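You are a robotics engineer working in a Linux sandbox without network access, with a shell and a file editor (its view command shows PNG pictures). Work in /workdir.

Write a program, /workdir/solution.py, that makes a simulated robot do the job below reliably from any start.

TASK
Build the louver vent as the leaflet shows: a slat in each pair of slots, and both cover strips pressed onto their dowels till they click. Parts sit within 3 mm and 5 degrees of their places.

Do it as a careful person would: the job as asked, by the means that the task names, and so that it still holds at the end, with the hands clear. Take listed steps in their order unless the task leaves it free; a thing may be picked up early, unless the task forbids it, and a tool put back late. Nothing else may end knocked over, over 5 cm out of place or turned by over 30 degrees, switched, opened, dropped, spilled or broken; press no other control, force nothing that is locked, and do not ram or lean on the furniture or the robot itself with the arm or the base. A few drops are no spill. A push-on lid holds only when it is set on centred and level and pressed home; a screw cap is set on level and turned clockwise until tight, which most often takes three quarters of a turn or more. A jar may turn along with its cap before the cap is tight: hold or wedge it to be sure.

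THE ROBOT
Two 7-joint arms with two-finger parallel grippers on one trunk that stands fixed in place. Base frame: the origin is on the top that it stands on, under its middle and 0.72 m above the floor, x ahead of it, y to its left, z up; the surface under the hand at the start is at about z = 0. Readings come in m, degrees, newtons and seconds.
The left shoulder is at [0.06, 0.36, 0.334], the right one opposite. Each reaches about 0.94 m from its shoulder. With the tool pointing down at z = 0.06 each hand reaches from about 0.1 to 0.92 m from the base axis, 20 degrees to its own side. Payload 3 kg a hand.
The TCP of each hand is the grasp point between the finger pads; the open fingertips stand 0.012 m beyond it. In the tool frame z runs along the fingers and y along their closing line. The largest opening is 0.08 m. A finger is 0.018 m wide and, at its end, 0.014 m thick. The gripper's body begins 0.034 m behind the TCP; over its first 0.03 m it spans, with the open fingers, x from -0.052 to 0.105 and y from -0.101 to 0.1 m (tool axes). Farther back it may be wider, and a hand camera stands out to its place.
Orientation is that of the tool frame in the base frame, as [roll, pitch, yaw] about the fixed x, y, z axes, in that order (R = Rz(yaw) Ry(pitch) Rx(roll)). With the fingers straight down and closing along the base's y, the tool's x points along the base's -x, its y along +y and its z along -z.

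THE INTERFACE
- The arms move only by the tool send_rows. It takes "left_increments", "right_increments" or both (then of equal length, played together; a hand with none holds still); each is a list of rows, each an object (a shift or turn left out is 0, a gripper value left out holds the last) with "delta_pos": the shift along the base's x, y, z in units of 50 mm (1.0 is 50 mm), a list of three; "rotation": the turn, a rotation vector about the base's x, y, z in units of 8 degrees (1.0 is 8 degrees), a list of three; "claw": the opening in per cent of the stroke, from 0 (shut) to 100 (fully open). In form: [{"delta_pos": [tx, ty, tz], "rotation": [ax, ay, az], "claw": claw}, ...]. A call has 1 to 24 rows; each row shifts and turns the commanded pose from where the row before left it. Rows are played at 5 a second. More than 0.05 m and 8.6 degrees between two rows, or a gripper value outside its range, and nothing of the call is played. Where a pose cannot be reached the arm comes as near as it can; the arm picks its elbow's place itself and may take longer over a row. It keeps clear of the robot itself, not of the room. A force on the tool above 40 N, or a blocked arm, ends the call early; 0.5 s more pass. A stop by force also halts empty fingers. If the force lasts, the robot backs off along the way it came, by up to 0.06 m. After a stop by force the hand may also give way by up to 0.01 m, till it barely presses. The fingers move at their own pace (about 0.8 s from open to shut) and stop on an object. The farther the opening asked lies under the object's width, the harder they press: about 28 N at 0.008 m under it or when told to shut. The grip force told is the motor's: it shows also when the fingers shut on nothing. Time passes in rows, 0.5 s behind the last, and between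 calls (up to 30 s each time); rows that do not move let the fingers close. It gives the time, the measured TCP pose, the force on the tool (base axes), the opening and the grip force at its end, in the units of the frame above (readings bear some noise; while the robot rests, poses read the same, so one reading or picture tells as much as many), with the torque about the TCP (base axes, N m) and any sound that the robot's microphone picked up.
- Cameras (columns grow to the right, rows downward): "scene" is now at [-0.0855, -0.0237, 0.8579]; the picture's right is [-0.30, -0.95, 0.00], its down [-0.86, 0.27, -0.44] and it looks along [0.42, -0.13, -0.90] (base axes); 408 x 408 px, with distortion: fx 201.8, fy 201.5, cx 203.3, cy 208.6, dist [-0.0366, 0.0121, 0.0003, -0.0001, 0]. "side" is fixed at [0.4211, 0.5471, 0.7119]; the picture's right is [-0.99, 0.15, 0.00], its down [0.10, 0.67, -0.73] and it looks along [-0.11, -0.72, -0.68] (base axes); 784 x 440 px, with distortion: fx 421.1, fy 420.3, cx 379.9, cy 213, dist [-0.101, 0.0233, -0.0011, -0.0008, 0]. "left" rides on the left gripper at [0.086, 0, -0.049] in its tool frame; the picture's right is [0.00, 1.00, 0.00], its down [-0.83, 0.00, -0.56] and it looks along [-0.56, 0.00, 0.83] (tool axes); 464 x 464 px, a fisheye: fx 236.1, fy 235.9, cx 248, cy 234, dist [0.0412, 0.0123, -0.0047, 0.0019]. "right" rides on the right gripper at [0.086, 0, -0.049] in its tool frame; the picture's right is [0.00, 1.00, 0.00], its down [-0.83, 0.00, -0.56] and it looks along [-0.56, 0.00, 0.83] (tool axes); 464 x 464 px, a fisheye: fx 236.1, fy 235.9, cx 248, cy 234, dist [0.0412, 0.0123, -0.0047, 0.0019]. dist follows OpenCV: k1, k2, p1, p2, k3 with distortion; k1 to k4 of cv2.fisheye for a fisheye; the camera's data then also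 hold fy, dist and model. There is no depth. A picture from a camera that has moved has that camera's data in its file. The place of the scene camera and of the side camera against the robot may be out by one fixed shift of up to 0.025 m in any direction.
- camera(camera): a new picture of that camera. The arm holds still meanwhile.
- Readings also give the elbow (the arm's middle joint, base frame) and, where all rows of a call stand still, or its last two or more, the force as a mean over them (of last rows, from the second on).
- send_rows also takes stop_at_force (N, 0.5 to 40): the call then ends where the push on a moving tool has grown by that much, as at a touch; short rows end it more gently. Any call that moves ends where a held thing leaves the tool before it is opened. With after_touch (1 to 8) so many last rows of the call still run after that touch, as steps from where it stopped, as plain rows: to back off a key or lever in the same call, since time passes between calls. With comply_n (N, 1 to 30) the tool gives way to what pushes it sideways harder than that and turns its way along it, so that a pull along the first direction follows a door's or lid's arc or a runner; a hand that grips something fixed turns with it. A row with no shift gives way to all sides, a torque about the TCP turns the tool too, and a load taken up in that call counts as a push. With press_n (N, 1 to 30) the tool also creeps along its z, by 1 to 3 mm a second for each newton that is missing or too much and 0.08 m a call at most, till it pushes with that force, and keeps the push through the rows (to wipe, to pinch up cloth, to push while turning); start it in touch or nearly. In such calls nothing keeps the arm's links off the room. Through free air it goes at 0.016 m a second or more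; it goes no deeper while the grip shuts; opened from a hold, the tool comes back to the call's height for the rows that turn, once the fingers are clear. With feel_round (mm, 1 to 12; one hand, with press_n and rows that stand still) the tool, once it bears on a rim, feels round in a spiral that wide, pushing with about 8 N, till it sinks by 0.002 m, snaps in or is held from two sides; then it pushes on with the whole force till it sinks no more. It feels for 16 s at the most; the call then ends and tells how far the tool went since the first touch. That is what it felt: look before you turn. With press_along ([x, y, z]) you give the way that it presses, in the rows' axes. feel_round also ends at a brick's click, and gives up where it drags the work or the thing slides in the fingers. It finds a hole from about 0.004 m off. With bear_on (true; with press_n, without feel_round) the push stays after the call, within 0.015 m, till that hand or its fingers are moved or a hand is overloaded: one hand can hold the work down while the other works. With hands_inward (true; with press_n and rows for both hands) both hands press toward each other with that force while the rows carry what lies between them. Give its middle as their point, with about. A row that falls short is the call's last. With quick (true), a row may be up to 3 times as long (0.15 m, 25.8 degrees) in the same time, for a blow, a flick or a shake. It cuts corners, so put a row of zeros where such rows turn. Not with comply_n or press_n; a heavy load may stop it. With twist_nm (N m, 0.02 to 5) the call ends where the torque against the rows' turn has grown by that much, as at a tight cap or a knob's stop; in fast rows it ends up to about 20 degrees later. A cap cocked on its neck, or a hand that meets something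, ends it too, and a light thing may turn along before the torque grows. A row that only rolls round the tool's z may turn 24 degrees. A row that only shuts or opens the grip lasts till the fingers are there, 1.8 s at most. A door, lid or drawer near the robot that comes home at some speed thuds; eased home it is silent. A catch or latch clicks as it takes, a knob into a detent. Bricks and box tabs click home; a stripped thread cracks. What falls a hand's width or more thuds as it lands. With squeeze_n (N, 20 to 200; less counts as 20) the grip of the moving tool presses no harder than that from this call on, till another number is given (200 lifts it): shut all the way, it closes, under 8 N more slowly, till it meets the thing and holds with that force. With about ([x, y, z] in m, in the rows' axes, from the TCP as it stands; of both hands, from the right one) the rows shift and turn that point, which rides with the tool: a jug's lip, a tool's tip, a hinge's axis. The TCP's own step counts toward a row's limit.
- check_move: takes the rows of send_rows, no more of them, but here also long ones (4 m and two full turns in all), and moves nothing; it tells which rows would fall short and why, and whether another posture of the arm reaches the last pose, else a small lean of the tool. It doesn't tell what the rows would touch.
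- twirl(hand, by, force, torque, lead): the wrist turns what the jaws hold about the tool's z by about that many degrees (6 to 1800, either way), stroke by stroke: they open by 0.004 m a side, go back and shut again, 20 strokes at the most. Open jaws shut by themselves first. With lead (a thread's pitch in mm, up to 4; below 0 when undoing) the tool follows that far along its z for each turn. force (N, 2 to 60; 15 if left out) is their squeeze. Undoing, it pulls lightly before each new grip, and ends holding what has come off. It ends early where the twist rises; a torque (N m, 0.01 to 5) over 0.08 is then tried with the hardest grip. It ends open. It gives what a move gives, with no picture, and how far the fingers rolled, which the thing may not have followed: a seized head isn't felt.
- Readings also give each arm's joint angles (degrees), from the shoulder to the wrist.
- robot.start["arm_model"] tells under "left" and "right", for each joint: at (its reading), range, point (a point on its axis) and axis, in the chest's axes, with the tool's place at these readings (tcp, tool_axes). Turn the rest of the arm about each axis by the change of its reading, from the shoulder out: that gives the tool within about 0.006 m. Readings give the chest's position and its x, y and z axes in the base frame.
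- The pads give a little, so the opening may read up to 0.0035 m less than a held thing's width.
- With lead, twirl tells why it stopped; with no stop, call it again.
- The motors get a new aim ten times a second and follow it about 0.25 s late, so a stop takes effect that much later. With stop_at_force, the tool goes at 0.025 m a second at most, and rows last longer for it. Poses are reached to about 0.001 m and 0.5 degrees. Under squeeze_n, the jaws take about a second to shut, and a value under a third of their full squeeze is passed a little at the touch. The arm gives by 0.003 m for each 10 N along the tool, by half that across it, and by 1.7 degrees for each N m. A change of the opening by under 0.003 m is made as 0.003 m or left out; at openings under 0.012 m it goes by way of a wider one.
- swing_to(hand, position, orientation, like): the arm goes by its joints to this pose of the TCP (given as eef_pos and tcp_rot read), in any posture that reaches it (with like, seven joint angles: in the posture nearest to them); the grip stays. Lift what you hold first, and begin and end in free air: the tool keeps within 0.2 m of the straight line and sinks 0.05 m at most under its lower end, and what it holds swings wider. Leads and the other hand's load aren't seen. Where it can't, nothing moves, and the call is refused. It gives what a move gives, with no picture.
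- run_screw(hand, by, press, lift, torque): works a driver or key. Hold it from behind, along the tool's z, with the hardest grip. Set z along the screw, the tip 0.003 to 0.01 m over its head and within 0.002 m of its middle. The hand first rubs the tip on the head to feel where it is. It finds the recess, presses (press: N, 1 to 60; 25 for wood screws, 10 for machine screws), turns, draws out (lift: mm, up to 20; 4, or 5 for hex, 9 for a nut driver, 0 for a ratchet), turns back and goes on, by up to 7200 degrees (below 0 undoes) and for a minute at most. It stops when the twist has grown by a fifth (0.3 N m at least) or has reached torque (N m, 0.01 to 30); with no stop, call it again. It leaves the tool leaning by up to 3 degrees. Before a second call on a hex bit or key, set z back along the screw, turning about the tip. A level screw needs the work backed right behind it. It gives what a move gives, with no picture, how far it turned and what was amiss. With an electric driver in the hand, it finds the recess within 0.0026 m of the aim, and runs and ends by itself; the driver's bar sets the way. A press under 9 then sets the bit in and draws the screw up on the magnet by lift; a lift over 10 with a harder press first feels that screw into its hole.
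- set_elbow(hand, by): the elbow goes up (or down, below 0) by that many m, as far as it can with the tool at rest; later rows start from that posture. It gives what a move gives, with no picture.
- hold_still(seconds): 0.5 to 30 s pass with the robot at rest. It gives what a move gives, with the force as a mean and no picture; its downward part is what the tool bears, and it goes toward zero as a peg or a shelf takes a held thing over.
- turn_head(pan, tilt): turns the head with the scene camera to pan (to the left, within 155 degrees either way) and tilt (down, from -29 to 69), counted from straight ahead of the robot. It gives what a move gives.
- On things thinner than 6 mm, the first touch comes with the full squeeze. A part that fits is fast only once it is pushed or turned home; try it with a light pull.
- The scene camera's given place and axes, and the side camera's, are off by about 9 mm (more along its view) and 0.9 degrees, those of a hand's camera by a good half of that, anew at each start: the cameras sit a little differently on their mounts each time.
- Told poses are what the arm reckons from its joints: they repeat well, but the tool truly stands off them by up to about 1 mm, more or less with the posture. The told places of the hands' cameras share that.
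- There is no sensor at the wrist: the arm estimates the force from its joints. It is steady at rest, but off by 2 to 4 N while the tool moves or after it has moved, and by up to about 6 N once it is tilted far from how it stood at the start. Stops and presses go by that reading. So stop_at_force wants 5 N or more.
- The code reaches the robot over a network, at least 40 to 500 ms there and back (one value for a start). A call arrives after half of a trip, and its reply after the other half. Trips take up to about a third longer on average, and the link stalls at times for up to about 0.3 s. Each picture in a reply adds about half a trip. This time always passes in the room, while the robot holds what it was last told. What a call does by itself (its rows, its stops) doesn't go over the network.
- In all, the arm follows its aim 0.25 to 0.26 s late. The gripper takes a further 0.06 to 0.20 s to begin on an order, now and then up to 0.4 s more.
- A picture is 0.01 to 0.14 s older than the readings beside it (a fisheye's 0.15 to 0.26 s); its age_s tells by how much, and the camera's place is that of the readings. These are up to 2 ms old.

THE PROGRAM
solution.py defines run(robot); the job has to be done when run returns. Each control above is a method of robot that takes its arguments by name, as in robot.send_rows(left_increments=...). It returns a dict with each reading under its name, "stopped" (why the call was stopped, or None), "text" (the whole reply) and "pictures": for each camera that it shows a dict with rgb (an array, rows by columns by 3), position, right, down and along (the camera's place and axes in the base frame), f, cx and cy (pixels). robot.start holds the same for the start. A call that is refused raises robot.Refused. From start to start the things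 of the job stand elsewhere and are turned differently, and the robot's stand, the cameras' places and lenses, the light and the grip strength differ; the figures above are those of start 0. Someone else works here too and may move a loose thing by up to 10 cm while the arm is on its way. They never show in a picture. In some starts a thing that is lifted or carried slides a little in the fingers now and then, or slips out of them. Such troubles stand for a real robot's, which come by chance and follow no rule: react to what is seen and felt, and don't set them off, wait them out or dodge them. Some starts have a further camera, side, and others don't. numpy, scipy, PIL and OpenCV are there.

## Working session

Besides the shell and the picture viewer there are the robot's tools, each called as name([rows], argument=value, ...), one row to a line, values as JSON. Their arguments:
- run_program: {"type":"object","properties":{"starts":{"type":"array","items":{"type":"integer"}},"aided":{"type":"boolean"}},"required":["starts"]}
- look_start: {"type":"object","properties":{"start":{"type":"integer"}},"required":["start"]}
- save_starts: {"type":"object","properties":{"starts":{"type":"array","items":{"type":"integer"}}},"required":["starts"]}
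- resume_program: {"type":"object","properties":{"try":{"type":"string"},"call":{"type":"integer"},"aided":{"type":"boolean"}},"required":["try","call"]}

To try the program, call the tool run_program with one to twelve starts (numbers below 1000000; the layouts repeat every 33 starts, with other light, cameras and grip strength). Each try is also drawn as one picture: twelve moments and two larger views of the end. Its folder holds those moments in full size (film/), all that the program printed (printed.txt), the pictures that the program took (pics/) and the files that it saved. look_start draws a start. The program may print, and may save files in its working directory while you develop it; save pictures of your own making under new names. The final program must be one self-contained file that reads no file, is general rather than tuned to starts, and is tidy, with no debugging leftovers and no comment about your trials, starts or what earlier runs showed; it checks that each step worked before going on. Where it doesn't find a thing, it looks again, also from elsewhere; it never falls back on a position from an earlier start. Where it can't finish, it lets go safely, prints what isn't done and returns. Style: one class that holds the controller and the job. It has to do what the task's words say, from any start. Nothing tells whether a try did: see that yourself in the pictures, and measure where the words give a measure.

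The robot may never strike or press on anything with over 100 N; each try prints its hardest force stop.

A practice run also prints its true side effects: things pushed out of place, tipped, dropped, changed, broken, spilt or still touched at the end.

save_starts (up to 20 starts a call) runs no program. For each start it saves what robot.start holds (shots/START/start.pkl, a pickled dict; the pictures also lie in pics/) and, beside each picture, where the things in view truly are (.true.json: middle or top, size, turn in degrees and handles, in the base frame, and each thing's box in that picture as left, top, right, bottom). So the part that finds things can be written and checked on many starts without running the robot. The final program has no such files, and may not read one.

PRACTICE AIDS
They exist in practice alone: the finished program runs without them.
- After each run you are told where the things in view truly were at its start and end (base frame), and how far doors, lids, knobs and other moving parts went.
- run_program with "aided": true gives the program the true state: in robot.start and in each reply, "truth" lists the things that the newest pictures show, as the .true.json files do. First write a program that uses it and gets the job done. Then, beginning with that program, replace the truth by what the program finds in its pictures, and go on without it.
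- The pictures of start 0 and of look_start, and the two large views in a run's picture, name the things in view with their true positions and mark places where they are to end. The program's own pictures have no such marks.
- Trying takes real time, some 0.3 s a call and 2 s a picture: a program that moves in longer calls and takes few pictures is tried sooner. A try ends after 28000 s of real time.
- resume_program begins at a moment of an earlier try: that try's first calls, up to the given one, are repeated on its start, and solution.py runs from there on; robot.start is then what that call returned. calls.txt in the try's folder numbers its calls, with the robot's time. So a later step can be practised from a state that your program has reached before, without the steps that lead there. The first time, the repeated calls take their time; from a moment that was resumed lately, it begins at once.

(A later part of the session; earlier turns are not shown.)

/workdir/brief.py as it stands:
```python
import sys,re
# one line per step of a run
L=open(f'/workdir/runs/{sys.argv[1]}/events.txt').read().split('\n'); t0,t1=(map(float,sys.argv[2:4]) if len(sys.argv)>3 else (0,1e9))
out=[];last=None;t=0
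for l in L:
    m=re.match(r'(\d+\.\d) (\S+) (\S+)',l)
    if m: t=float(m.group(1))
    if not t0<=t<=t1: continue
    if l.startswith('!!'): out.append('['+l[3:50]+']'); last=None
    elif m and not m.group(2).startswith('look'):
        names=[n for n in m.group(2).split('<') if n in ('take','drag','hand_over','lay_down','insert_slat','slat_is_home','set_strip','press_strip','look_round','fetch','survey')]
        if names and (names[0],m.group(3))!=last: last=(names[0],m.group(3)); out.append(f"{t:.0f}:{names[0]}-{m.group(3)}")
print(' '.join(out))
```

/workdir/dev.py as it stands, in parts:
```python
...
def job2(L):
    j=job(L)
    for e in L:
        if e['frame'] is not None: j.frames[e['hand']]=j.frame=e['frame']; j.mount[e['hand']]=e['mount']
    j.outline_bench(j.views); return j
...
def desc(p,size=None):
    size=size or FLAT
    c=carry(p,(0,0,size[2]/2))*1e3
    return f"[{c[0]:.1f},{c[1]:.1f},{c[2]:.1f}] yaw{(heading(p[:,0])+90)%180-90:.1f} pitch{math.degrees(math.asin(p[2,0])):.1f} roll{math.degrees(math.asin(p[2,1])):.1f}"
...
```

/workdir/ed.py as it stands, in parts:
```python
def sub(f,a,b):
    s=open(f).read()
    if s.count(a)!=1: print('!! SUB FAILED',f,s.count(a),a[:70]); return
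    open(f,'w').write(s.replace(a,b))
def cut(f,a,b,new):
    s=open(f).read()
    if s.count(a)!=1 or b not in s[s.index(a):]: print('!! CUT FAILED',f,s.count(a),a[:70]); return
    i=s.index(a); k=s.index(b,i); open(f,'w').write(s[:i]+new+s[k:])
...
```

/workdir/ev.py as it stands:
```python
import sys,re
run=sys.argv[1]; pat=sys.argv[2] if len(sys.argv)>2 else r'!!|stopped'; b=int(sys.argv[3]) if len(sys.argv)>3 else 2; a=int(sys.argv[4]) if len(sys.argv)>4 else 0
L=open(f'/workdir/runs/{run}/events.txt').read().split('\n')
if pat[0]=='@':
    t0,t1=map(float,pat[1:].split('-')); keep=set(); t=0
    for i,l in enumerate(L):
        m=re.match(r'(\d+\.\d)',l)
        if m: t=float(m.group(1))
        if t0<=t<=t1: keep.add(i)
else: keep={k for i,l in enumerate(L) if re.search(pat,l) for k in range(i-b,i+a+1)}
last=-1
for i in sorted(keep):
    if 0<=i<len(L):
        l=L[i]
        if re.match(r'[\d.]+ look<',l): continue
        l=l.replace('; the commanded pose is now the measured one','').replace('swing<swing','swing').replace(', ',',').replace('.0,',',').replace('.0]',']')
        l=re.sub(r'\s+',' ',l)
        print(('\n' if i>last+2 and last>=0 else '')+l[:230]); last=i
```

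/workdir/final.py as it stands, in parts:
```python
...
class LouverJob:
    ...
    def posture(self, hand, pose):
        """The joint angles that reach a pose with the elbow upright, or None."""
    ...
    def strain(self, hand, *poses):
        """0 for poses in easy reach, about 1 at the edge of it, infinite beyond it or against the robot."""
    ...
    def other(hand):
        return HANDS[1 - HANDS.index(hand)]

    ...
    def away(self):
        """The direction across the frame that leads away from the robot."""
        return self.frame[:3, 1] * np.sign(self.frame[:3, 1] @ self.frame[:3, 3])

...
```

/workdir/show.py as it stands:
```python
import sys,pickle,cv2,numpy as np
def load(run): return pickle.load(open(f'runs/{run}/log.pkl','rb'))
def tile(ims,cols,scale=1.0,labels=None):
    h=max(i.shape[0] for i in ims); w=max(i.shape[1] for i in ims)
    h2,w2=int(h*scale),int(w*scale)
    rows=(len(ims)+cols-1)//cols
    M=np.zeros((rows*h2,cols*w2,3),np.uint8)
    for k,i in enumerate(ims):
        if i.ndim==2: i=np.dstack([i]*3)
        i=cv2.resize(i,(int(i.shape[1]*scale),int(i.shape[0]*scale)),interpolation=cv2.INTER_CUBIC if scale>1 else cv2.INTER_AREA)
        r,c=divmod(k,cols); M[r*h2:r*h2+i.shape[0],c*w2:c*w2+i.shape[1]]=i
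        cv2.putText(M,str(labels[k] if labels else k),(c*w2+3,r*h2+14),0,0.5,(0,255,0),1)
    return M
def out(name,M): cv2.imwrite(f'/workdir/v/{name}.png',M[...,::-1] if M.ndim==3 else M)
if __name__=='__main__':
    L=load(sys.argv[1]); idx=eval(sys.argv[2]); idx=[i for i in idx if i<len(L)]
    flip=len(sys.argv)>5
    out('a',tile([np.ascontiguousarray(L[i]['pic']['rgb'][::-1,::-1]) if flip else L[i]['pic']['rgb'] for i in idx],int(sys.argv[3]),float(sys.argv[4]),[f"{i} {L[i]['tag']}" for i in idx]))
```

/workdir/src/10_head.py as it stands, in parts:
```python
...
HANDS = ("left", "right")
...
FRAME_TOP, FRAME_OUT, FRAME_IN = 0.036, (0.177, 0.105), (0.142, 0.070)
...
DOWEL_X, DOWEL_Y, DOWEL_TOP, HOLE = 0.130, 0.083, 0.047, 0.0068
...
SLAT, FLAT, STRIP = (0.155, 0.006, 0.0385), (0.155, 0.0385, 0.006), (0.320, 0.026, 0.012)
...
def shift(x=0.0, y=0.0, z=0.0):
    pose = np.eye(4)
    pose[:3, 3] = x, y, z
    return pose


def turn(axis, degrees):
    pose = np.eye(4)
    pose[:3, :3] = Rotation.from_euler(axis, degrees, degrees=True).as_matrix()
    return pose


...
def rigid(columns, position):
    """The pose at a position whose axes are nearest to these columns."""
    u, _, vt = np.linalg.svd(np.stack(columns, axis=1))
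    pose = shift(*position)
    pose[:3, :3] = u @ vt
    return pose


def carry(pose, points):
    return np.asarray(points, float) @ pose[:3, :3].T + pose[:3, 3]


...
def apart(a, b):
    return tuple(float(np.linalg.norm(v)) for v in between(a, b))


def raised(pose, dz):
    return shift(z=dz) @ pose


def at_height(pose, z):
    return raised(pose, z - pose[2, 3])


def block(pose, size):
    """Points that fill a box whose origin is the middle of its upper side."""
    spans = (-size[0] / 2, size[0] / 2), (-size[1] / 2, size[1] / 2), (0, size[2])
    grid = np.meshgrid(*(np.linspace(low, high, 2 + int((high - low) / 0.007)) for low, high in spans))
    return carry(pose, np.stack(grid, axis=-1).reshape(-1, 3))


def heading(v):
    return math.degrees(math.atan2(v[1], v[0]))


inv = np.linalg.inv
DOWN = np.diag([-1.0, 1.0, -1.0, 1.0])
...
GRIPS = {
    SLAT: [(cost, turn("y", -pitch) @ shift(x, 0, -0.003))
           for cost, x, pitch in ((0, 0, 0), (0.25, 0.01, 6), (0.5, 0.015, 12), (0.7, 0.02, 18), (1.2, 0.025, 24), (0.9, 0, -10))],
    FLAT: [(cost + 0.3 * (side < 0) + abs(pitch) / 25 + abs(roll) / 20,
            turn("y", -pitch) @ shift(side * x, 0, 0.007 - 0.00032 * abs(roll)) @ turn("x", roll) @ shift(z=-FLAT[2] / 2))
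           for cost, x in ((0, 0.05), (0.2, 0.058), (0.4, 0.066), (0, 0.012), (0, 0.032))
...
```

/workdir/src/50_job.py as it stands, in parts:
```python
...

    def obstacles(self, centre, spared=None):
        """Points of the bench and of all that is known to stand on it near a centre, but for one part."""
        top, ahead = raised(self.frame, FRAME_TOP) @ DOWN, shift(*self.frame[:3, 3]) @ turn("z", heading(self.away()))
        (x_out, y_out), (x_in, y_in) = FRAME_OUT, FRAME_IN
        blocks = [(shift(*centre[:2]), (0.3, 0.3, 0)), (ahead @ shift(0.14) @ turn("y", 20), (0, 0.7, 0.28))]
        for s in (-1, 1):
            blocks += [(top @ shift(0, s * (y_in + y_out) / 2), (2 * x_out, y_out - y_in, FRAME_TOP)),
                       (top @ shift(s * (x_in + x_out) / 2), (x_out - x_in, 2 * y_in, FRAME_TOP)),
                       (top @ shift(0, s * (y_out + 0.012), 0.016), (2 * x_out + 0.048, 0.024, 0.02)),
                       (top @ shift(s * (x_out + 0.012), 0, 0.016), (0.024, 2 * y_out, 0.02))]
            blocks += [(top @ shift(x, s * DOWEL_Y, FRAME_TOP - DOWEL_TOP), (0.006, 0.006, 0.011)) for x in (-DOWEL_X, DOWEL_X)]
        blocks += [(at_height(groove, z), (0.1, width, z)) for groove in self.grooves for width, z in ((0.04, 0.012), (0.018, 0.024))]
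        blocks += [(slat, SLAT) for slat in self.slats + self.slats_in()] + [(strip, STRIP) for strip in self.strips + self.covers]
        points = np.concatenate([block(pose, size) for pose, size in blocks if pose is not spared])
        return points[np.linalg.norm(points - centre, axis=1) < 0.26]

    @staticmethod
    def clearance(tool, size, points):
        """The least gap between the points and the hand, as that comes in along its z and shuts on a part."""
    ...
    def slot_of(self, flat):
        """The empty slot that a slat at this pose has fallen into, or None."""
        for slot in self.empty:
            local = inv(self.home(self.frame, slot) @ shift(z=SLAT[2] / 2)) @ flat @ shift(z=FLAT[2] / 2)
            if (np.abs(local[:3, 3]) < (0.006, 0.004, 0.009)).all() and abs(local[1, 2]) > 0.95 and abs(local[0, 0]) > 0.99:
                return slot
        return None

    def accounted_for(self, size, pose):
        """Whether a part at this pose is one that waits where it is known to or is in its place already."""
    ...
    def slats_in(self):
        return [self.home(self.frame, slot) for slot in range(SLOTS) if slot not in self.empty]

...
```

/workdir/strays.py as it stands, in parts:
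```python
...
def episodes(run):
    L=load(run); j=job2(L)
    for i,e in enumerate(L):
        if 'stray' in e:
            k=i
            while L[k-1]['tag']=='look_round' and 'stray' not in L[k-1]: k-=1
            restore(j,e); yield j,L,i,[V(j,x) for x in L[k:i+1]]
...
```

```bash
cd /workdir && grep -n -E " 5(4[3-9]|5[0-6])\.[0-9] s" runs/021_start1/calls.txt; cat > meet.py <<'E'
from dev import *
L=load('021_start1'); j=job2(L)
def mirror(g): return turn('z',180)@g@turn('z',180)
def poses(giver,side,flip,pos,lean,yaw,pitch,g):
    s=np.sign(j.arm[giver].shoulder[1])
    place=shift(*pos)@turn('z',s*yaw)@turn('y',pitch)@turn('x',-lean*s)@turn('z',flip)@DOWN
    grip=shift(side*0.05,0,0.007-0.003)
    tool=place@inv(grip); flat=place@shift(z=FLAT[2]/2)
    along,down=-side*flat[:3,0],-np.sign(flat[2,1])*flat[:3,1]
    slat=rigid([along,np.cross(down,along),down],flat[:3,3]-SLAT[2]/2*down)
    grasp=slat@(inv(g) if g[0,3]>0 else turn('z',180)@inv(g))
    return tool,grasp,shift(*-0.1*down)@grasp
if __name__=='__main__':
  for giver in HANDS:
    taker=j.other(giver)
    for side in (-1,1):
      for name,g in (('g',GRIPS[SLAT][3][1]),('mirror',mirror(GRIPS[SLAT][3][1]))):
        res=[]
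        for flip,x,y,z,lean,yaw in itertools.product((0,180),(0.40,0.44),(0,),(0.17,0.24),(35,45,55),(-50,-25,0,25,50)):
            t,gr,so=poses(giver,side,flip,(x,y,z),lean,yaw,0,g)
            c=max(j.strain(giver,t),j.strain(taker,gr,so))
            if c<9:
                q=[j.posture(giver,t),j.posture(taker,gr),j.posture(taker,so)]
                res.append((round(c,2),flip,x,y,z,lean,yaw,*[np.round(a[3:]).astype(int).tolist() for a in q]))
        res.sort(); print(giver,side,name,len(res))
        for r in res[:4]: print('   ',r)
E
python3 meet.py
```

```text
370:370 543.6 s swing_to
371:371 545.2 s send_rows
372:372 547.2 s send_rows
373:373 553.0 s send_rows
374:374 554.1 s send_rows
375:375 555.7 s send_rows
left -1 g 48
    (0.0, 0, 0.4, 0, 0.17, 35, 0, [150, 84, 21, -27], [138, 77, 59, -40], [144, 65, 67, -36])
    (0.0, 0, 0.4, 0, 0.17, 45, -25, [148, 71, 47, -46], [146, 94, 35, -27], [158, 77, 40, -13])
    (0.0, 0, 0.4, 0, 0.17, 45, 0, [151, 101, 29, -45], [137, 68, 53, -28], [142, 57, 62, -22])
    (0.0, 0, 0.4, 0, 0.17, 55, -25, [147, 77, 56, -54], [145, 76, 32, -8], [154, 60, 39, 7])
left -1 mirror 33
    (0.0, 0, 0.4, 0, 0.24, 55, -25, [148, 71, 59, -44], [146, 63, 35, -173], [151, 50, 46, -161])
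    (0.0, 0, 0.44, 0, 0.24, 55, -50, [127, 49, 80, -50], [146, 75, 16, -161], [156, 49, 23, -135])
    (0.0, 0, 0.44, 0, 0.24, 55, -25, [142, 68, 61, -43], [140, 61, 38, -174], [145, 50, 48, -164])
    (0.0, 180, 0.44, 0, 0.24, 35, 25, [141, 64, 15, -172], [145, 87, 47, -54], [144, 73, 58, -46])
left 1 g 35
    (0.0, 0, 0.4, 0, 0.17, 55, -50, [116, 54, 74, -51], [146, -88, 23, 6], [159, -66, 27, -16])
    (0.0, 0, 0.4, 0, 0.24, 55, -50, [116, 52, 79, -45], [149, -70, 25, -13], [157, -50, 35, -31])
    (0.0, 0, 0.44, 0, 0.17, 45, -50, [111, 46, 69, -45], [142, -113, 25, 30], [157, -97, 23, 12])
    (0.0, 0, 0.44, 0, 0.17, 55, -50, [108, 52, 77, -49], [142, -90, 21, 4], [155, -68, 23, -17])
left 1 mirror 26
    (0.0, 0, 0.4, 0, 0.17, 45, 25, [141, 121, 18, -48], [149, 96, 35, -63], [152, 75, 43, -49])
    (0.0, 0, 0.4, 0, 0.24, 45, 25, [144, 101, 14, -26], [151, 83, 35, -47], [151, 65, 47, -36])
    (0.0, 0, 0.4, 0, 0.24, 55, 25, [145, 122, 23, -48], [151, 70, 26, -35], [151, 51, 39, -23])
    (0.0, 0, 0.44, 0, 0.17, 45, 25, [136, 113, 19, -43], [144, 91, 37, -61], [146, 73, 45, -49])
right -1 g 48
    (0.0, 0, 0.4, 0, 0.17, 35, 0, [150, 84, 21, -27], [138, 77, 59, -40], [144, 65, 67, -36])
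    (0.0, 0, 0.4, 0, 0.17, 45, -25, [148, 71, 47, -46], [146, 94, 35, -27], [158, 77, 40, -13])
    (0.0, 0, 0.4, 0, 0.17, 45, 0, [151, 101, 29, -45], [137, 68, 53, -28], [142, 57, 62, -22])
    (0.0, 0, 0.4, 0, 0.17, 55, -25, [147, 77, 56, -54], [145, 76, 32, -8], [154, 60, 39, 7])
right -1 mirror 33
    (0.0, 0, 0.4, 0, 0.24, 55, -25, [148, 71, 59, -44], [146, 63, 35, -173], [151, 50, 46, -161])
    (0.0, 0, 0.44, 0, 0.24, 55, -50, [127, 49, 80, -50], [146, 75, 16, -161], [156, 49, 23, -135])
    (0.0, 0, 0.44, 0, 0.24, 55, -25, [142, 68, 61, -43], [140, 61, 38, -174], [145, 50, 48, -164])
    (0.0, 180, 0.44, 0, 0.24, 35, 25, [141, 64, 15, -172], [145, 87, 48, -54], [144, 73, 58, -46])
right 1 g 35
    (0.0, 0, 0.4, 0, 0.17, 55, -50, [116, 54, 74, -51], [146, -89, 23, 6], [159, -66, 27, -16])
    (0.0, 0, 0.4, 0, 0.24, 55, -50, [116, 52, 79, -45], [149, -70, 25, -13], [157, -50, 35, -32])
    (0.0, 0, 0.44, 0, 0.17, 45, -50, [111, 46, 69, -45], [142, -113, 25, 30], [157, -97, 23, 12])
    (0.0, 0, 0.44, 0, 0.17, 55, -50, [108, 52, 77, -49], [142, -90, 21, 4], [155, -68, 23, -17])
right 1 mirror 26
    (0.0, 0, 0.4, 0, 0.17, 45, 25, [141, 121, 18, -48], [149, 96, 35, -63], [152, 75, 43, -49])
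    (0.0, 0, 0.4, 0, 0.24, 45, 25, [144, 101, 14, -26], [151, 83, 35, -47], [151, 65, 47, -36])
    (0.0, 0, 0.4, 0, 0.24, 55, 25, [145, 122, 23, -48], [151, 70, 26, -35], [151, 51, 40, -23])
    (0.0, 0, 0.44, 0, 0.17, 45, 25, [136, 113, 19, -43], [144, 91, 37, -61], [146, 73, 45, -49])
```

```bash
cd /workdir && python3 strays.py 20 021_start1 021_start3 2>&1 | cut -c1-190; python3 brief.py 021_start3
```

```text
021_start1 23 4 3.8s ran: [444.2,13.4,17.7] yaw0.3 pitch0.4 roll-43.4
   0.40   [443.4,13.5,18.0] yaw0.3 pitch0.5 roll-44.5 | [445, 14, 20] yaw-90.0 tilt45 z[4, 36]
   0.32 a [444.3,-42.7,12.6] yaw0.1 pitch-0.3 roll-49.0 | [445, -42, 20] yaw-90.0 tilt45 z[4, 36]
   0.27   [444.5,-27.4,9.7] yaw0.3 pitch-0.5 roll21.5 | [445, -42, 20] yaw-90.0 tilt45 z[4, 36]
   plan None
021_start1 36 4 3.9s ran: [444.7,212.4,39.0] yaw0.4 pitch0.0 roll0.0
   0.55   [444.7,212.4,39.9] yaw0.4 pitch-0.5 roll-5.8 | [445, 213, 39] yaw-124.0 tilt90 z[36, 42]
   0.35 a [446.7,69.3,15.2] yaw-0.6 pitch2.1 roll-37.7 | [445, 71, 20] yaw-90.0 tilt45 z[4, 36]
   0.32   [445.2,66.2,4.1] yaw-0.3 pitch0.4 roll13.7 | [445, 71, 20] yaw-90.0 tilt45 z[4, 36]
   plan ('right', np.float64(0.85), array([50.,  0.,  4.,  0.,  0.,  0.]))
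021_start1 42 4 3.5s ran: [453.3,8.0,13.0] yaw-1.2 pitch3.8 roll30.7
   0.42 a [454.7,69.3,16.7] yaw-1.3 pitch4.1 roll-44.4 | [445, 71, 20] yaw-90.0 tilt45 z[4, 36]
   0.41 a [454.8,41.2,18.4] yaw-1.2 pitch4.8 roll-49.2 | [445, 43, 20] yaw-90.0 tilt45 z[4, 36]
   0.34 a [452.9,-48.5,16.6] yaw-1.5 pitch0.6 roll-70.3 | [445, -41, 20] yaw-90.0 tilt45 z[4, 36]
   plan None
021_start1 47 4 3.7s ran: [445.6,210.2,39.0] yaw7.4 pitch0.0 roll0.0
   0.55   [445.6,210.2,38.9] yaw7.4 pitch-0.2 roll-0.5 | [446, 211, 39] yaw99.0 tilt90 z[36, 42]
   0.46   [356.7,67.8,42.3] yaw90.0 pitch0.4 roll12.6 | [357, 68, 39] yaw-179.0 tilt90 z[36, 42]
   0.40 a [441.3,69.6,18.0] yaw0.2 pitch-1.0 roll-46.4 | [445, 71, 20] yaw-90.0 tilt45 z[4, 36]
   plan ('right', np.float64(0.85), array([50.,  0.,  4.,  0.,  0.,  0.]))
021_start1 53 4 3.7s ran: [357.7,69.4,45.4] yaw90.0 pitch0.5 roll0.0
   0.37 a [447.6,69.3,16.2] yaw-0.7 pitch3.6 roll-44.7 | [445, 70, 20] yaw-90.0 tilt45 z[4, 36]
   0.36 a [454.9,40.9,18.3] yaw-1.2 pitch4.9 roll-49.1 | [445, 42, 20] yaw-90.0 tilt45 z[4, 36]
   0.34   [357.7,69.4,45.4] yaw90.0 pitch0.5 roll0.0 | [358, 69, 45] yaw-180.0 tilt90 z[42, 48]
   plan ('left', np.float64(0.93), array([50.,  0.,  4.,  0.,  0.,  0.]))
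021_start1 59 4 3.5s ran: [357.0,69.7,44.9] yaw89.6 pitch1.2 roll-4.0
   0.42 a [455.2,69.5,16.9] yaw-0.5 pitch4.0 roll-46.0 | [445, 70, 20] yaw-90.0 tilt45 z[4, 36]
   0.35   [357.0,69.7,44.9] yaw89.6 pitch1.2 roll-4.0 | [357, 69, 45] yaw-179.0 tilt90 z[42, 48]
   0.32 a [432.6,69.6,18.9] yaw0.3 pitch1.6 roll-46.3 | [445, 70, 20] yaw-90.0 tilt45 z[4, 36]
   plan ('right', np.float64(0.94), array([50.,  0.,  4.,  0.,  0.,  0.]))
021_start1 65 4 3.2s ran: [319.8,-209.6,29.3] yaw-0.7 pitch-0.5 roll-2.4
   0.60   [319.8,-209.6,29.3] yaw-0.7 pitch-0.5 roll-2.4 | [320, -210, 27] yaw-91.0 tilt90 z[24, 30]
   0.53 a [469.9,71.6,18.3] yaw3.6 pitch2.9 roll-40.6 | [445, 70, 20] yaw-90.0 tilt45 z[4, 36]
   0.36   [397.0,-120.2,23.9] yaw-0.5 pitch-0.9 roll49.6 | [445, -42, 20] yaw-90.0 tilt45 z[4, 36]
   plan ('left', np.float64(0.78), array([50.,  0.,  4.,  0.,  0.,  0.]))
021_start3 14 4 3.8s ran: [443.6,-183.0,10.3] yaw-0.1 pitch-0.3 roll-26.6
   0.81   [443.5,-183.0,10.1] yaw-0.1 pitch-0.4 roll-25.4 | [444, -182, 10] yaw-90.0 tilt64 z[-1, 21]
   0.52 a [459.2,-286.0,41.3] yaw-0.1 pitch-0.8 roll88.0 | [458, -293, 31] yaw-90.0 tilt0 z[12, 51]
   0.35 a [463.0,-253.1,24.0] yaw0.0 pitch0.8 roll-87.3 | [459, -253, 31] yaw-90.0 tilt0 z[12, 51]
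   plan None
021_start3 18 4 3.7s ran: [432.1,-167.6,3.0] yaw0.3 pitch0.0 roll0.0
   0.81   [432.1,-167.6,3.7] yaw0.3 pitch-0.3 roll-2.4 | [432, -169, 3] yaw101.0 tilt90 z[0, 6]
   0.39 a [456.6,-293.9,30.2] yaw0.1 pitch-1.2 roll-83.2 | [458, -293, 31] yaw-90.0 tilt0 z[12, 51]
   0.28   [458.9,-247.3,38.1] yaw-0.9 pitch-4.7 roll-83.3 | [459, -253, 31] yaw-90.0 tilt0 z[12, 51]
   plan None
021_start3 22 4 3.6s ran: [400.3,-169.9,3.0] yaw0.5 pitch0.0 roll0.0
   0.75   [400.3,-169.9,3.3] yaw0.5 pitch0.1 roll-0.2 | [400, -171, 3] yaw-113.0 tilt90 z[0, 6]
   0.48 a [458.1,-287.8,38.3] yaw0.4 pitch-0.2 roll86.5 | [458, -293, 31] yaw-90.0 tilt0 z[12, 51]
   0.33 a [457.1,-290.6,27.9] yaw0.6 pitch2.0 roll85.1 | [458, -293, 31] yaw-90.0 tilt0 z[12, 51]
   plan None
021_start3 26 4 3.6s ran: [361.7,-172.0,3.0] yaw-0.3 pitch0.0 roll0.0
   0.73   [361.7,-172.0,5.4] yaw-0.3 pitch-2.6 roll-5.6 | [363, -173, 3] yaw-115.0 tilt90 z[0, 6]
   0.18   [445.1,-294.3,27.0] yaw29.5 pitch9.2 roll65.3 | [458, -293, 31] yaw-90.0 tilt0 z[12, 51]
   0.18   [472.9,-254.3,17.7] yaw-2.7 pitch0.1 roll59.1 | [459, -253, 31] yaw-90.0 tilt0 z[12, 51]
   plan ('left', np.float64(1.37), array([-58.,   0.,   4.,   0.,   0.,   0.]))
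021_start3 40 4 2.9s ran: [447.7,-112.3,23.8] yaw-5.4 pitch7.3 roll60.3
   0.66 a [449.4,-8.8,12.5] yaw0.2 pitch-0.4 roll-46.2 | [445, -13, 20] yaw-90.0 tilt45 z[4, 36]
   0.37 a [459.1,-375.6,27.6] yaw-0.7 pitch0.5 roll-86.9 | [458, -373, 31] yaw-90.0 tilt0 z[12, 51]
   0.35   [447.7,-112.3,23.8] yaw-5.4 pitch7.3 roll60.3 | [445, -41, 20] yaw-90.0 tilt45 z[4, 36]
   plan None
021_start3 45 4 3.7s ran: [442.4,-3.0,39.0] yaw-7.1 pitch0.0 roll0.0
   0.58   [442.2,-3.0,40.2] yaw-7.3 pitch0.4 roll-1.2 | [442, -3, 39] yaw78.0 tilt90 z[36, 42]
   0.30 a [438.9,-10.8,15.9] yaw-7.7 pitch-0.1 roll-61.9 | [445, -13, 20] yaw-90.0 tilt45 z[4, 36]
   0.30 a [452.3,-43.1,18.7] yaw-1.2 pitch3.5 roll-50.6 | [445, -41, 20] yaw-90.0 tilt45 z[4, 36]
   plan ('right', np.float64(0.64), array([50.,  0.,  4.,  0.,  0.,  0.]))
021_start3 59 4 3.8s ran: [446.2,-57.8,39.0] yaw-4.8 pitch0.0 roll0.0
   0.59   [446.2,-57.8,39.6] yaw-4.8 pitch-0.4 roll0.2 | [446, -57, 39] yaw-111.0 tilt90 z[36, 42]
   0.45 a [447.7,42.1,18.4] yaw0.1 pitch0.6 roll-44.1 | [445, 43, 20] yaw-90.0 tilt45 z[4, 36]
   0.36 a [445.5,14.2,17.6] yaw-0.2 pitch0.2 roll-46.7 | [445, 15, 20] yaw-90.0 tilt45 z[4, 36]
   plan ('right', np.float64(0.67), array([50.,  0.,  4.,  0.,  0.,  0.]))
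021_start3 65 4 3.9s ran: [356.7,70.9,39.0] yaw-89.8 pitch0.0 roll0.0
   0.43   [356.7,70.9,39.6] yaw-89.8 pitch-0.9 roll-0.4 | [356, 72, 39] yaw-178.0 tilt90 z[36, 42]
   0.41 a [454.3,42.1,17.3] yaw-0.5 pitch2.6 roll-45.7 | [445, 43, 20] yaw-90.0 tilt45 z[4, 36]
   0.33 a [454.5,-40.8,19.0] yaw-0.3 pitch0.6 roll-42.7 | [445, -41, 20] yaw-90.0 tilt45 z[4, 36]
   plan ('left', np.float64(0.94), array([50.,  0.,  4.,  0.,  0.,  0.]))
021_start3 75 4 3.4s ran: [391.8,439.4,29.2] yaw-17.6 pitch-0.1 roll45.1
   0.63   [391.8,439.4,29.2] yaw-17.6 pitch-0.1 roll45.1 | [393, 441, 26] yaw-108.0 tilt46 z[11, 42]
   0.41   [448.7,73.0,22.3] yaw-11.0 pitch11.2 roll-31.1 | [445, 71, 20] yaw-90.0 tilt135 z[4, 36]
   0.34 a [375.0,433.6,23.1] yaw-18.0 pitch0.5 roll78.1 | [371, 431, 31] yaw-108.0 tilt10 z[12, 51]
   plan ('left', np.float64(7.24), array([ 64.71,   1.27,  13.49,  24.86, -14.76,   3.27]))
021_start3 80 4 3.6s ran: [380.3,441.4,24.8] yaw-20.4 pitch0.1 roll42.9
   0.59   [380.3,441.4,24.8] yaw-20.4 pitch0.1 roll42.9 | [381, 441, 26] yaw-110.0 tilt46 z[11, 42]
   0.32   [451.9,61.6,12.5] yaw-1.0 pitch0.0 roll-50.8 | [445, 71, 20] yaw-90.0 tilt135 z[4, 36]
   0.31   [398.1,260.1,18.2] yaw0.2 pitch-0.4 roll26.7 | [343, 397, 31] yaw-110.0 tilt0 z[12, 51]
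   plan ('left', np.float64(6.32), array([58.  ,  1.27, -3.72, 25.  ,  0.  ,  0.  ]))
2:survey-l 4:survey-r 42:fetch-r 47:take-r [forced drop] [sweep x] 60:look_round-r [stray#14] [drag] 86:drag-l 102:look_round-l [stray#18] [drag] 128:drag-l 141:look_round-l [stray#22] [drag] 164:drag-l 176:look_round-l [stray#26] 194:fetch-l 200:take-l 216:hand_over-r 223:hand_over-l 234:insert_slat-r 242:slat_is_home-r 245:fetch-r 250:take-r 262:insert_slat-r 274:slat_is_home-r 276:fetch-r 282:take-r [forced drop] 294:look_round-r [stray#40] [drag] [drag x] 316:fetch-r 322:take-r [forced drop] [sweep x] 337:look_round-r [stray#45] 361:fetch-r 367:take-r 378:hand_over-l 389:hand_over-r [sweep x] 403:insert_slat-l 414:slat_is_home-l 416:fetch-r 426:take-r 440:insert_slat-r 452:slat_is_home-r 454:fetch-r 460:take-r [forced drop] [sweep x] 475:look_round-r [stray#59] 500:fetch-r 506:take-r 520:hand_over-l [swing failed left [0.3   0.1   0.254]] 521:hand_over-l [hand_over x] 534:lay_down-r 538:look_round-r [stray#65] 561:fetch-r 566:take-r 578:hand_over-l 589:hand_over-r [sweep x] 603:insert_slat-l 613:slat_is_home-l 615:fetch-l 621:take-l [forced drop] [sweep x] 634:look_round-l [stray#75] 658:fetch-l 664:take-l [take x] 671:look_round-l [stray#80] 692:fetch-l 698:take-l
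```

```bash
cd /workdir && python3 ev.py 021_start3 @660-672 | cut -c1-200; python3 ev.py 021_start3 @694-712 | cut -c1-200; python3 - <<'E'
from dev import *
L=load('021_start3')
for i in (37,40):
    print(i,[(np.round(np.array(t['centre'])*1e3).astype(int).tolist(),t['tilt']) for t in L[i]['truth'] if t['name']=='louver slat'])
print(L[40]['stray'][1],L[40]['world']['empty'],[np.round(s[:3,3],3) for s in L[40]['world']['slats']])
E
cat sv.py; python3 sv.py 021_start3:75 021_start3:40
```

```text
660.7 swing<travel<fetch l [444.9,460.1,125.3] [-159.4,-14,157.3] F=[1.3,-4.7,-0.1] o=0.0469 q=[-17,9,0,140,9,56,-44] 
661.8 move<travel<fetch l [467.7,460,70.7] [-159.4,-14.1,157.4] F=[1.2,-1,1.7] o=0.0469 q=[-17,19,0,135,10,50,-44] 
662.6 look#76 fetch left
 fit n=124 met=0.55 [-0.2 2.6 -0.1] [-0. -0. -0.]
663.9 move<take<fetch l [461.2,437.8,45.7] [-159.3,-14,157.4] F=[3.5,-0.7,4.3] o=0.0469 q=[-16,22,2,137,11,45,-43] 
665.0 move<settle<take l [460.1,435,41.9] [-159.3,-14,157.5] F=[4.1,-1,4.8] o=0.0469 q=[-15,22,2,137,12,45,-43] 
666.2 move<settle<take l [460,435.5,42.4] [-159.2,-14,157.1] F=[3.3,-0.8,4.7] o=0.0469 q=[-16,22,2,137,11,45,-44] 
668.0 move<take<fetch l [457.1,424.6,30.8] [-158.9,-14.1,157.1] F=[3.2,-1.6,2.5] o=0.0469 q=[-15,24,3,138,12,43,-43] ["stopped in row 5 (left hand): the force on the tool changed by as much as was ask
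669.2 move<take<fetch l [463,444.9,51.4] [-159.4,-14.3,156.7] F=[1.1,-2.2,0.1] o=0.0469 q=[-16,21,1,136,10,47,-44] 
!! take x
670.6 move<withdraw<look_round l [444.5,445.4,124.3] [-159.5,-14.3,156.8] F=[1.7,-2,-0.3] o=0.0469 q=[-16,8,1,141,9,55,-43] 
671.8 grip<look_round<find_stray l [444.6,445.4,124.2] [-159.4,-14.3,156.7] F=[1.9,-2.1,-0.2] o=0.0798 q=[-16,8,1,141,9,55,-43] 
695.0 swing<travel<fetch l [445.3,459.4,124.9] [-162,0,159.7] F=[2.8,-2.1,0.7] o=0.0469 q=[-17,4,-2,148,22,42,-56] 
696.1 move<travel<fetch l [449,459.2,67.6] [-162,0.2,159.7] F=[1.6,-2.5,1.8] o=0.0469 q=[-17,14,0,147,27,34,-61] 
696.9 look#81 fetch left
 fit n=124 met=0.61 [-1.3 -1.8 -0.1] [-0. -0. -0.]
698.2 move<take<fetch l [441.8,435.8,45.3] [-162,0.2,159.8] F=[3.1,-1,6.3] o=0.0469 q=[-16,16,2,148,31,29,-62] 
699.3 move<settle<take l [440.3,432.3,41.3] [-161.9,0.2,159.9] F=[3.1,-2.1,2.7] o=0.0469 q=[-16,17,3,149,32,28,-63] 
700.5 move<settle<take l [440.4,433.3,40.7] [-161.9,0.2,159.8] F=[4.8,-1.1,2.3] o=0.0469 q=[-16,17,3,148,32,28,-63] 
701.9 move<withdraw<park l [439.7,433.3,125.2] [-162.1,0.2,159.7] F=[1.8,-3.2,-0.8] o=0.0469 q=[-15,2,0,151,23,40,-55] 
704.4 swing<park<run l [340.1,360.7,499.8] [-179.8,-19.8,179.9] F=[1.9,-1.7,1.4] o=0.0469 q=[0,-35,0,125,0,110,0] 

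37 [([384, 471, 31], 0), ([372, 433, 31], 0), ([360, 395, 31], 0), ([348, 357, 31], 0), ([445, -41, 20], 45), ([445, -13, 20], 45), ([458, -292, 31], 0), ([458, -333, 31], 0), ([458, -373, 31], 0)]
40 [([384, 471, 31], 0), ([372, 433, 31], 0), ([360, 395, 31], 0), ([348, 357, 31], 0), ([445, -41, 20], 45), ([445, -13, 20], 45), ([458, -292, 31], 0), ([458, -333, 31], 0), ([458, -373, 31], 0)]
[ 0.45 -0.29  0.11] [2, 3, 4, 5, 6, 7, 8] [array([ 0.45, -0.33,  0.05]), array([ 0.45, -0.37,  0.05]), array([0.37, 0.43, 0.05]), array([0.38, 0.47, 0.05]), array([0.36, 0.39, 0.05]), array([0.35, 0.36, 0.05])]
from strays import *
ims=[];lab=[]
for spec in sys.argv[1:]:
    run,n=spec.split(':'); 
    for k,(j,L,i,vs) in enumerate(episodes(run)):
        if k!=int(n) and i!=int(n): continue
        size,centre,p=L[i]['stray']; c=centre if p is None else p[:3,3]
        for v in vs:
            u,w=np.clip(j.project(v,c).round().astype(int),105,359)
            ims.append(draw(j,v,[] if p is None else [(j.outline(v,p,size,(4,12)),p)],2,(u-100,w-100,u+100,w+100))); lab.append(spec)
        ims+= [ims[-1]*0]*(4-len(vs)); lab+=['']*(4-len(vs)); break
out('a',tile(ims,4,0.85,lab))
```

View /workdir/v/a.png

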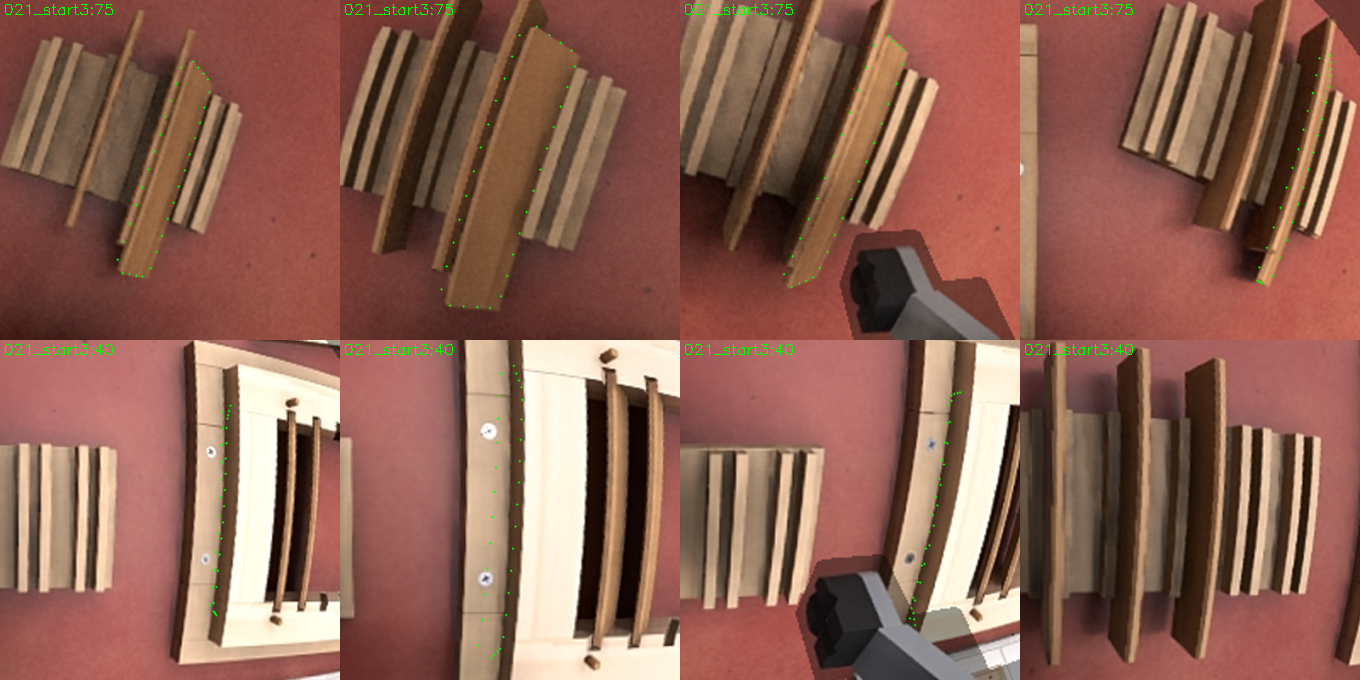

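```bash
cd /workdir && cat ed.py && cat > e1.py <<'E'
from ed import *
cut(J,'    def obstacles(self, centre, spared=None):','    @staticmethod\n    def clearance','''    def solids(self):
        """All that is known to stand on the bench, as boxes (pose, size)."""
        top, ahead = raised(self.frame, FRAME_TOP) @ DOWN, shift(*self.frame[:3, 3]) @ turn("z", heading(self.away()))
        (x_out, y_out), (x_in, y_in) = FRAME_OUT, FRAME_IN
        boxes = [(ahead @ shift(0.14) @ turn("y", 20), (0, 0.7, 0.28))]
        for s in (-1, 1):
            boxes += [(top @ shift(0, s * (y_in + y_out) / 2), (2 * x_out, y_out - y_in, FRAME_TOP)),
                      (top @ shift(s * (x_in + x_out) / 2), (x_out - x_in, 2 * y_in, FRAME_TOP)),
                      (top @ shift(0, s * (y_out + 0.012), 0.016), (2 * x_out + 0.048, 0.024, 0.02)),
                      (top @ shift(s * (x_out + 0.012), 0, 0.016), (0.024, 2 * y_out, 0.02))]
            boxes += [(top @ shift(x, s * DOWEL_Y, FRAME_TOP - DOWEL_TOP), (0.006, 0.006, 0.011)) for x in (-DOWEL_X, DOWEL_X)]
        boxes += [(at_height(groove, z), (0.1, width, z)) for groove in self.grooves for width, z in ((0.04, 0.012), (0.018, 0.024))]
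        return boxes + [(slat, SLAT) for slat in self.slats + self.slats_in()] + [(strip, STRIP) for strip in self.strips + self.covers]

    def obstacles(self, centre, spared=None):
        """Points of the bench and of what stands on it near a centre, but for one part."""
        boxes = [(shift(*centre[:2]), (0.3, 0.3, 0)), *self.solids()]
        points = np.concatenate([block(pose, size) for pose, size in boxes if pose is not spared])
        return points[np.linalg.norm(points - centre, axis=1) < 0.26]

''')
sub(J,'''    @staticmethod
    def levelled(''','''    def buried(self, size, pose):
        """The share of a part at this pose that would lie within other things."""
        core = block(pose @ shift(z=size[2] / 2), (size[0], size[1] - size[2], 0))
        return np.any([(np.abs(carry(inv(box @ shift(z=extent[2] / 2)), core)) < np.divide(extent, 2) - 0.001).all(axis=1)
                       for box, extent in self.solids()], axis=0).mean()

    @staticmethod
    def levelled(''')
E
python3 e1.py && cat > bur.py <<'E'
from strays import *
rows=[]
for run in sys.argv[1:]:
    for j,L,i,vs in episodes(run):
        size,centre,p0=L[i]['stray']; name='louver slat' if size==FLAT else 'cover strip'
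        T=[t for e in L[max(i-3,0):i+1] for t in e['truth'] or [] if t['name']==name]
        shown=[]
        for _,s,q in sorted(L[i]['climbs'],key=lambda r:-r[1]):
            if s<0.25 or j.accounted_for(size,q) or any(apart(q,o)[0]<0.01 for o in shown): continue
            shown.append(q); c=carry(q,(0,0,size[2]/2))
            d=min(np.linalg.norm(np.array(t['centre'])-c) for t in T)*1e3
            print(run,i,'%.2f bur %.2f d=%.0f'%(s,j.buried(size,q),d),desc(q,size),'slot' if size==FLAT and j.slot_of(q) is not None else '')
E
python3 bur.py 021_start1 021_start3 020_start1 020_start3 018_start13 2>&1 | tail -70
```

```text
def sub(f,a,b):
    s=open(f).read()
    if s.count(a)!=1: print('!! SUB FAILED',f,s.count(a),a[:70]); return
    open(f,'w').write(s.replace(a,b))
def cut(f,a,b,new):
    s=open(f).read()
    if s.count(a)!=1 or b not in s[s.index(a):]: print('!! CUT FAILED',f,s.count(a),a[:70]); return
    i=s.index(a); k=s.index(b,i); open(f,'w').write(s[:i]+new+s[k:])
H,A,V,J,D=['/workdir/src/'+n+'.py' for n in ('10_head','30_arm','40_vision','50_job','90_dev')]
020_start1 55 0.30 bur 0.02 d=2 [442.4,1.8,30.5] yaw14.8 pitch13.5 roll-38.4 
020_start1 59 0.30 bur 0.02 d=2 [442.0,1.8,30.6] yaw14.5 pitch13.4 roll-39.9 
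020_start1 63 0.30 bur 0.01 d=2 [442.1,1.9,30.4] yaw15.1 pitch13.7 roll-39.1 
020_start1 67 0.30 bur 0.02 d=2 [443.0,1.9,30.6] yaw14.1 pitch14.0 roll-37.9 
020_start1 71 0.31 bur 0.02 d=2 [442.3,1.6,30.6] yaw14.9 pitch13.2 roll-39.7 
020_start1 75 0.28 bur 0.02 d=3 [441.7,1.2,30.0] yaw14.4 pitch12.7 roll-39.0 
020_start1 79 0.29 bur 0.02 d=2 [442.3,1.6,31.1] yaw15.1 pitch13.8 roll-39.7 
020_start1 83 0.31 bur 0.02 d=2 [442.3,1.8,30.9] yaw15.1 pitch13.8 roll-39.1 
020_start1 87 0.29 bur 0.02 d=2 [442.3,1.8,30.5] yaw14.2 pitch13.3 roll-38.2 
020_start1 91 0.31 bur 0.02 d=2 [442.3,1.7,30.7] yaw14.9 pitch13.5 roll-39.9 
020_start1 95 0.29 bur 0.02 d=2 [442.4,1.8,30.7] yaw14.5 pitch13.4 roll-38.9 
020_start1 99 0.30 bur 0.02 d=2 [442.5,1.8,30.8] yaw14.4 pitch14.4 roll-38.2 
020_start1 103 0.31 bur 0.02 d=2 [442.4,1.5,31.0] yaw14.9 pitch13.4 roll-39.7 
020_start1 107 0.29 bur 0.02 d=2 [442.3,1.9,30.5] yaw15.0 pitch13.4 roll-39.9 
020_start1 111 0.30 bur 0.02 d=2 [442.4,2.0,30.6] yaw15.1 pitch13.8 roll-40.9 
020_start1 115 0.30 bur 0.02 d=2 [442.6,1.6,31.0] yaw14.5 pitch13.7 roll-38.8 
020_start1 119 0.31 bur 0.02 d=2 [442.4,1.7,30.5] yaw14.8 pitch13.6 roll-39.5 
020_start1 123 0.31 bur 0.02 d=2 [442.5,1.7,30.6] yaw14.7 pitch13.6 roll-39.8 
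020_start3 14 0.63 bur 0.00 d=0 [443.0,-182.7,10.0] yaw-0.1 pitch-0.2 roll-26.4 
020_start3 14 0.30 bur 0.42 d=17 [458.1,-294.1,14.0] yaw-0.3 pitch-0.2 roll57.2 
020_start3 18 0.57 bur 0.00 d=1 [443.1,-182.5,10.3] yaw-0.3 pitch-0.1 roll-29.0 
020_start3 22 0.49 bur 0.00 d=2 [443.3,-184.1,9.0] yaw-0.7 pitch-0.5 roll-14.9 
020_start3 26 0.58 bur 0.00 d=1 [443.4,-182.6,10.3] yaw-0.1 pitch0.2 roll-29.5 
020_start3 26 0.27 bur 0.40 d=16 [458.8,-331.8,15.4] yaw-2.0 pitch0.6 roll60.2 
020_start3 30 0.58 bur 0.00 d=1 [442.8,-182.2,10.1] yaw-0.3 pitch-0.6 roll-28.5 
020_start3 30 0.30 bur 0.39 d=17 [459.2,-333.6,14.2] yaw-0.0 pitch-0.5 roll57.2 
020_start3 34 0.55 bur 0.00 d=1 [443.1,-182.2,9.8] yaw0.1 pitch-0.3 roll-28.1 
020_start3 34 0.30 bur 0.47 d=17 [457.6,-334.6,13.6] yaw-0.1 pitch-0.0 roll56.7 
020_start3 38 0.58 bur 0.00 d=1 [443.2,-182.5,10.5] yaw-0.0 pitch-0.1 roll-29.5 
020_start3 38 0.31 bur 0.47 d=17 [457.8,-334.1,14.0] yaw-0.0 pitch-0.1 roll57.2 
020_start3 42 0.57 bur 0.00 d=1 [443.2,-182.5,10.2] yaw0.1 pitch0.5 roll-28.8 
020_start3 42 0.30 bur 0.47 d=17 [456.8,-334.0,14.2] yaw-0.0 pitch-0.2 roll57.3 
020_start3 46 0.58 bur 0.00 d=1 [442.8,-182.6,10.2] yaw-0.3 pitch-0.3 roll-29.0 
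020_start3 50 0.57 bur 0.00 d=1 [442.9,-182.5,10.3] yaw-0.4 pitch0.5 roll29.2 
020_start3 50 0.28 bur 0.42 d=16 [460.7,-333.6,14.8] yaw0.2 pitch-0.8 roll57.5 
020_start3 54 0.56 bur 0.00 d=1 [442.9,-182.5,10.2] yaw-0.0 pitch-0.2 roll-28.4 
020_start3 54 0.29 bur 0.44 d=17 [457.8,-333.9,14.3] yaw0.3 pitch-0.3 roll56.7 
020_start3 58 0.58 bur 0.00 d=1 [442.9,-182.6,10.4] yaw-0.0 pitch-0.5 roll-28.5 
020_start3 58 0.29 bur 0.46 d=17 [458.7,-334.2,14.2] yaw-0.4 pitch0.3 roll57.1 
020_start3 62 0.56 bur 0.00 d=1 [442.5,-182.4,10.7] yaw-0.2 pitch-0.9 roll-27.7 
020_start3 66 0.57 bur 0.00 d=1 [442.8,-182.6,10.2] yaw-0.3 pitch-0.7 roll-29.3 
020_start3 66 0.31 bur 0.48 d=17 [458.0,-334.5,14.2] yaw-0.5 pitch0.4 roll56.5 
020_start3 70 0.57 bur 0.00 d=1 [443.1,-182.5,10.7] yaw0.0 pitch0.0 roll-28.6 
020_start3 70 0.27 bur 0.46 d=16 [458.8,-333.6,15.3] yaw0.4 pitch-1.0 roll57.4 
020_start3 74 0.57 bur 0.00 d=1 [443.1,-182.5,10.0] yaw-0.1 pitch-0.0 roll-29.7 
020_start3 74 0.27 bur 0.44 d=17 [460.3,-334.2,14.0] yaw0.0 pitch-0.3 roll56.5 
020_start3 78 0.57 bur 0.00 d=1 [442.9,-182.4,10.2] yaw-0.4 pitch-0.3 roll-28.6 
020_start3 82 0.56 bur 0.00 d=0 [442.9,-182.6,10.1] yaw-0.1 pitch-0.3 roll-28.2 
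020_start3 82 0.30 bur 0.46 d=17 [457.4,-333.9,14.4] yaw0.2 pitch-0.4 roll57.0 
020_start3 86 0.56 bur 0.00 d=1 [443.0,-182.4,10.3] yaw-0.2 pitch-0.7 roll-28.6 
020_start3 90 0.55 bur 0.00 d=1 [442.3,-182.4,10.2] yaw-0.3 pitch-0.8 roll-29.8 
020_start3 94 0.57 bur 0.00 d=1 [443.1,-182.3,10.2] yaw-0.3 pitch-0.3 roll-28.2 
020_start3 94 0.26 bur 0.45 d=17 [460.8,-334.0,14.3] yaw-0.7 pitch0.6 roll56.6 
020_start3 98 0.57 bur 0.00 d=1 [443.4,-182.5,10.0] yaw-0.3 pitch0.4 roll-29.1 
020_start3 98 0.30 bur 0.47 d=17 [457.8,-334.3,14.0] yaw-0.4 pitch0.2 roll56.7 
020_start3 102 0.56 bur 0.00 d=1 [443.0,-182.4,10.3] yaw0.0 pitch0.0 roll-29.0 
020_start3 102 0.28 bur 0.46 d=13 [458.4,-331.2,18.5] yaw0.2 pitch-1.9 roll66.7 
020_start3 106 0.57 bur 0.00 d=1 [442.9,-182.6,10.4] yaw-0.1 pitch0.0 roll-29.3 
020_start3 106 0.30 bur 0.44 d=17 [457.8,-333.9,14.5] yaw0.2 pitch-0.1 roll57.0 
020_start3 110 0.56 bur 0.00 d=1 [443.2,-182.5,10.5] yaw-0.3 pitch-0.1 roll29.2 
020_start3 114 0.57 bur 0.00 d=1 [442.8,-182.5,10.2] yaw-0.3 pitch-0.6 roll-29.7 
020_start3 118 0.56 bur 0.00 d=1 [443.1,-182.4,9.8] yaw-0.1 pitch0.1 roll-28.2 
020_start3 122 0.57 bur 0.00 d=1 [443.2,-182.5,10.5] yaw-0.2 pitch0.3 roll-29.1 
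020_start3 122 0.30 bur 0.47 d=17 [458.1,-334.2,13.8] yaw-0.4 pitch-0.0 roll57.2 
018_start13 62 0.43 bur 0.00 d=4 [65.5,-121.0,7.5] yaw-11.3 pitch-1.7 roll8.6 
018_start13 65 0.71 bur 0.00 d=4 [63.0,-121.9,8.8] yaw-10.9 pitch-0.4 roll-12.2 
018_start13 68 0.72 bur 0.00 d=3 [63.3,-122.1,8.0] yaw-10.8 pitch-0.5 roll-11.8 
018_start13 71 0.71 bur 0.00 d=3 [62.4,-122.0,8.2] yaw-10.7 pitch0.0 roll-11.6 
018_start13 71 0.31 bur 0.00 d=43 [21.3,-111.0,16.7] yaw-9.1 pitch3.5 roll-31.9 
018_start13 73 0.71 bur 0.00 d=3 [62.9,-122.2,8.4] yaw-10.7 pitch-0.1 roll-10.5 
```

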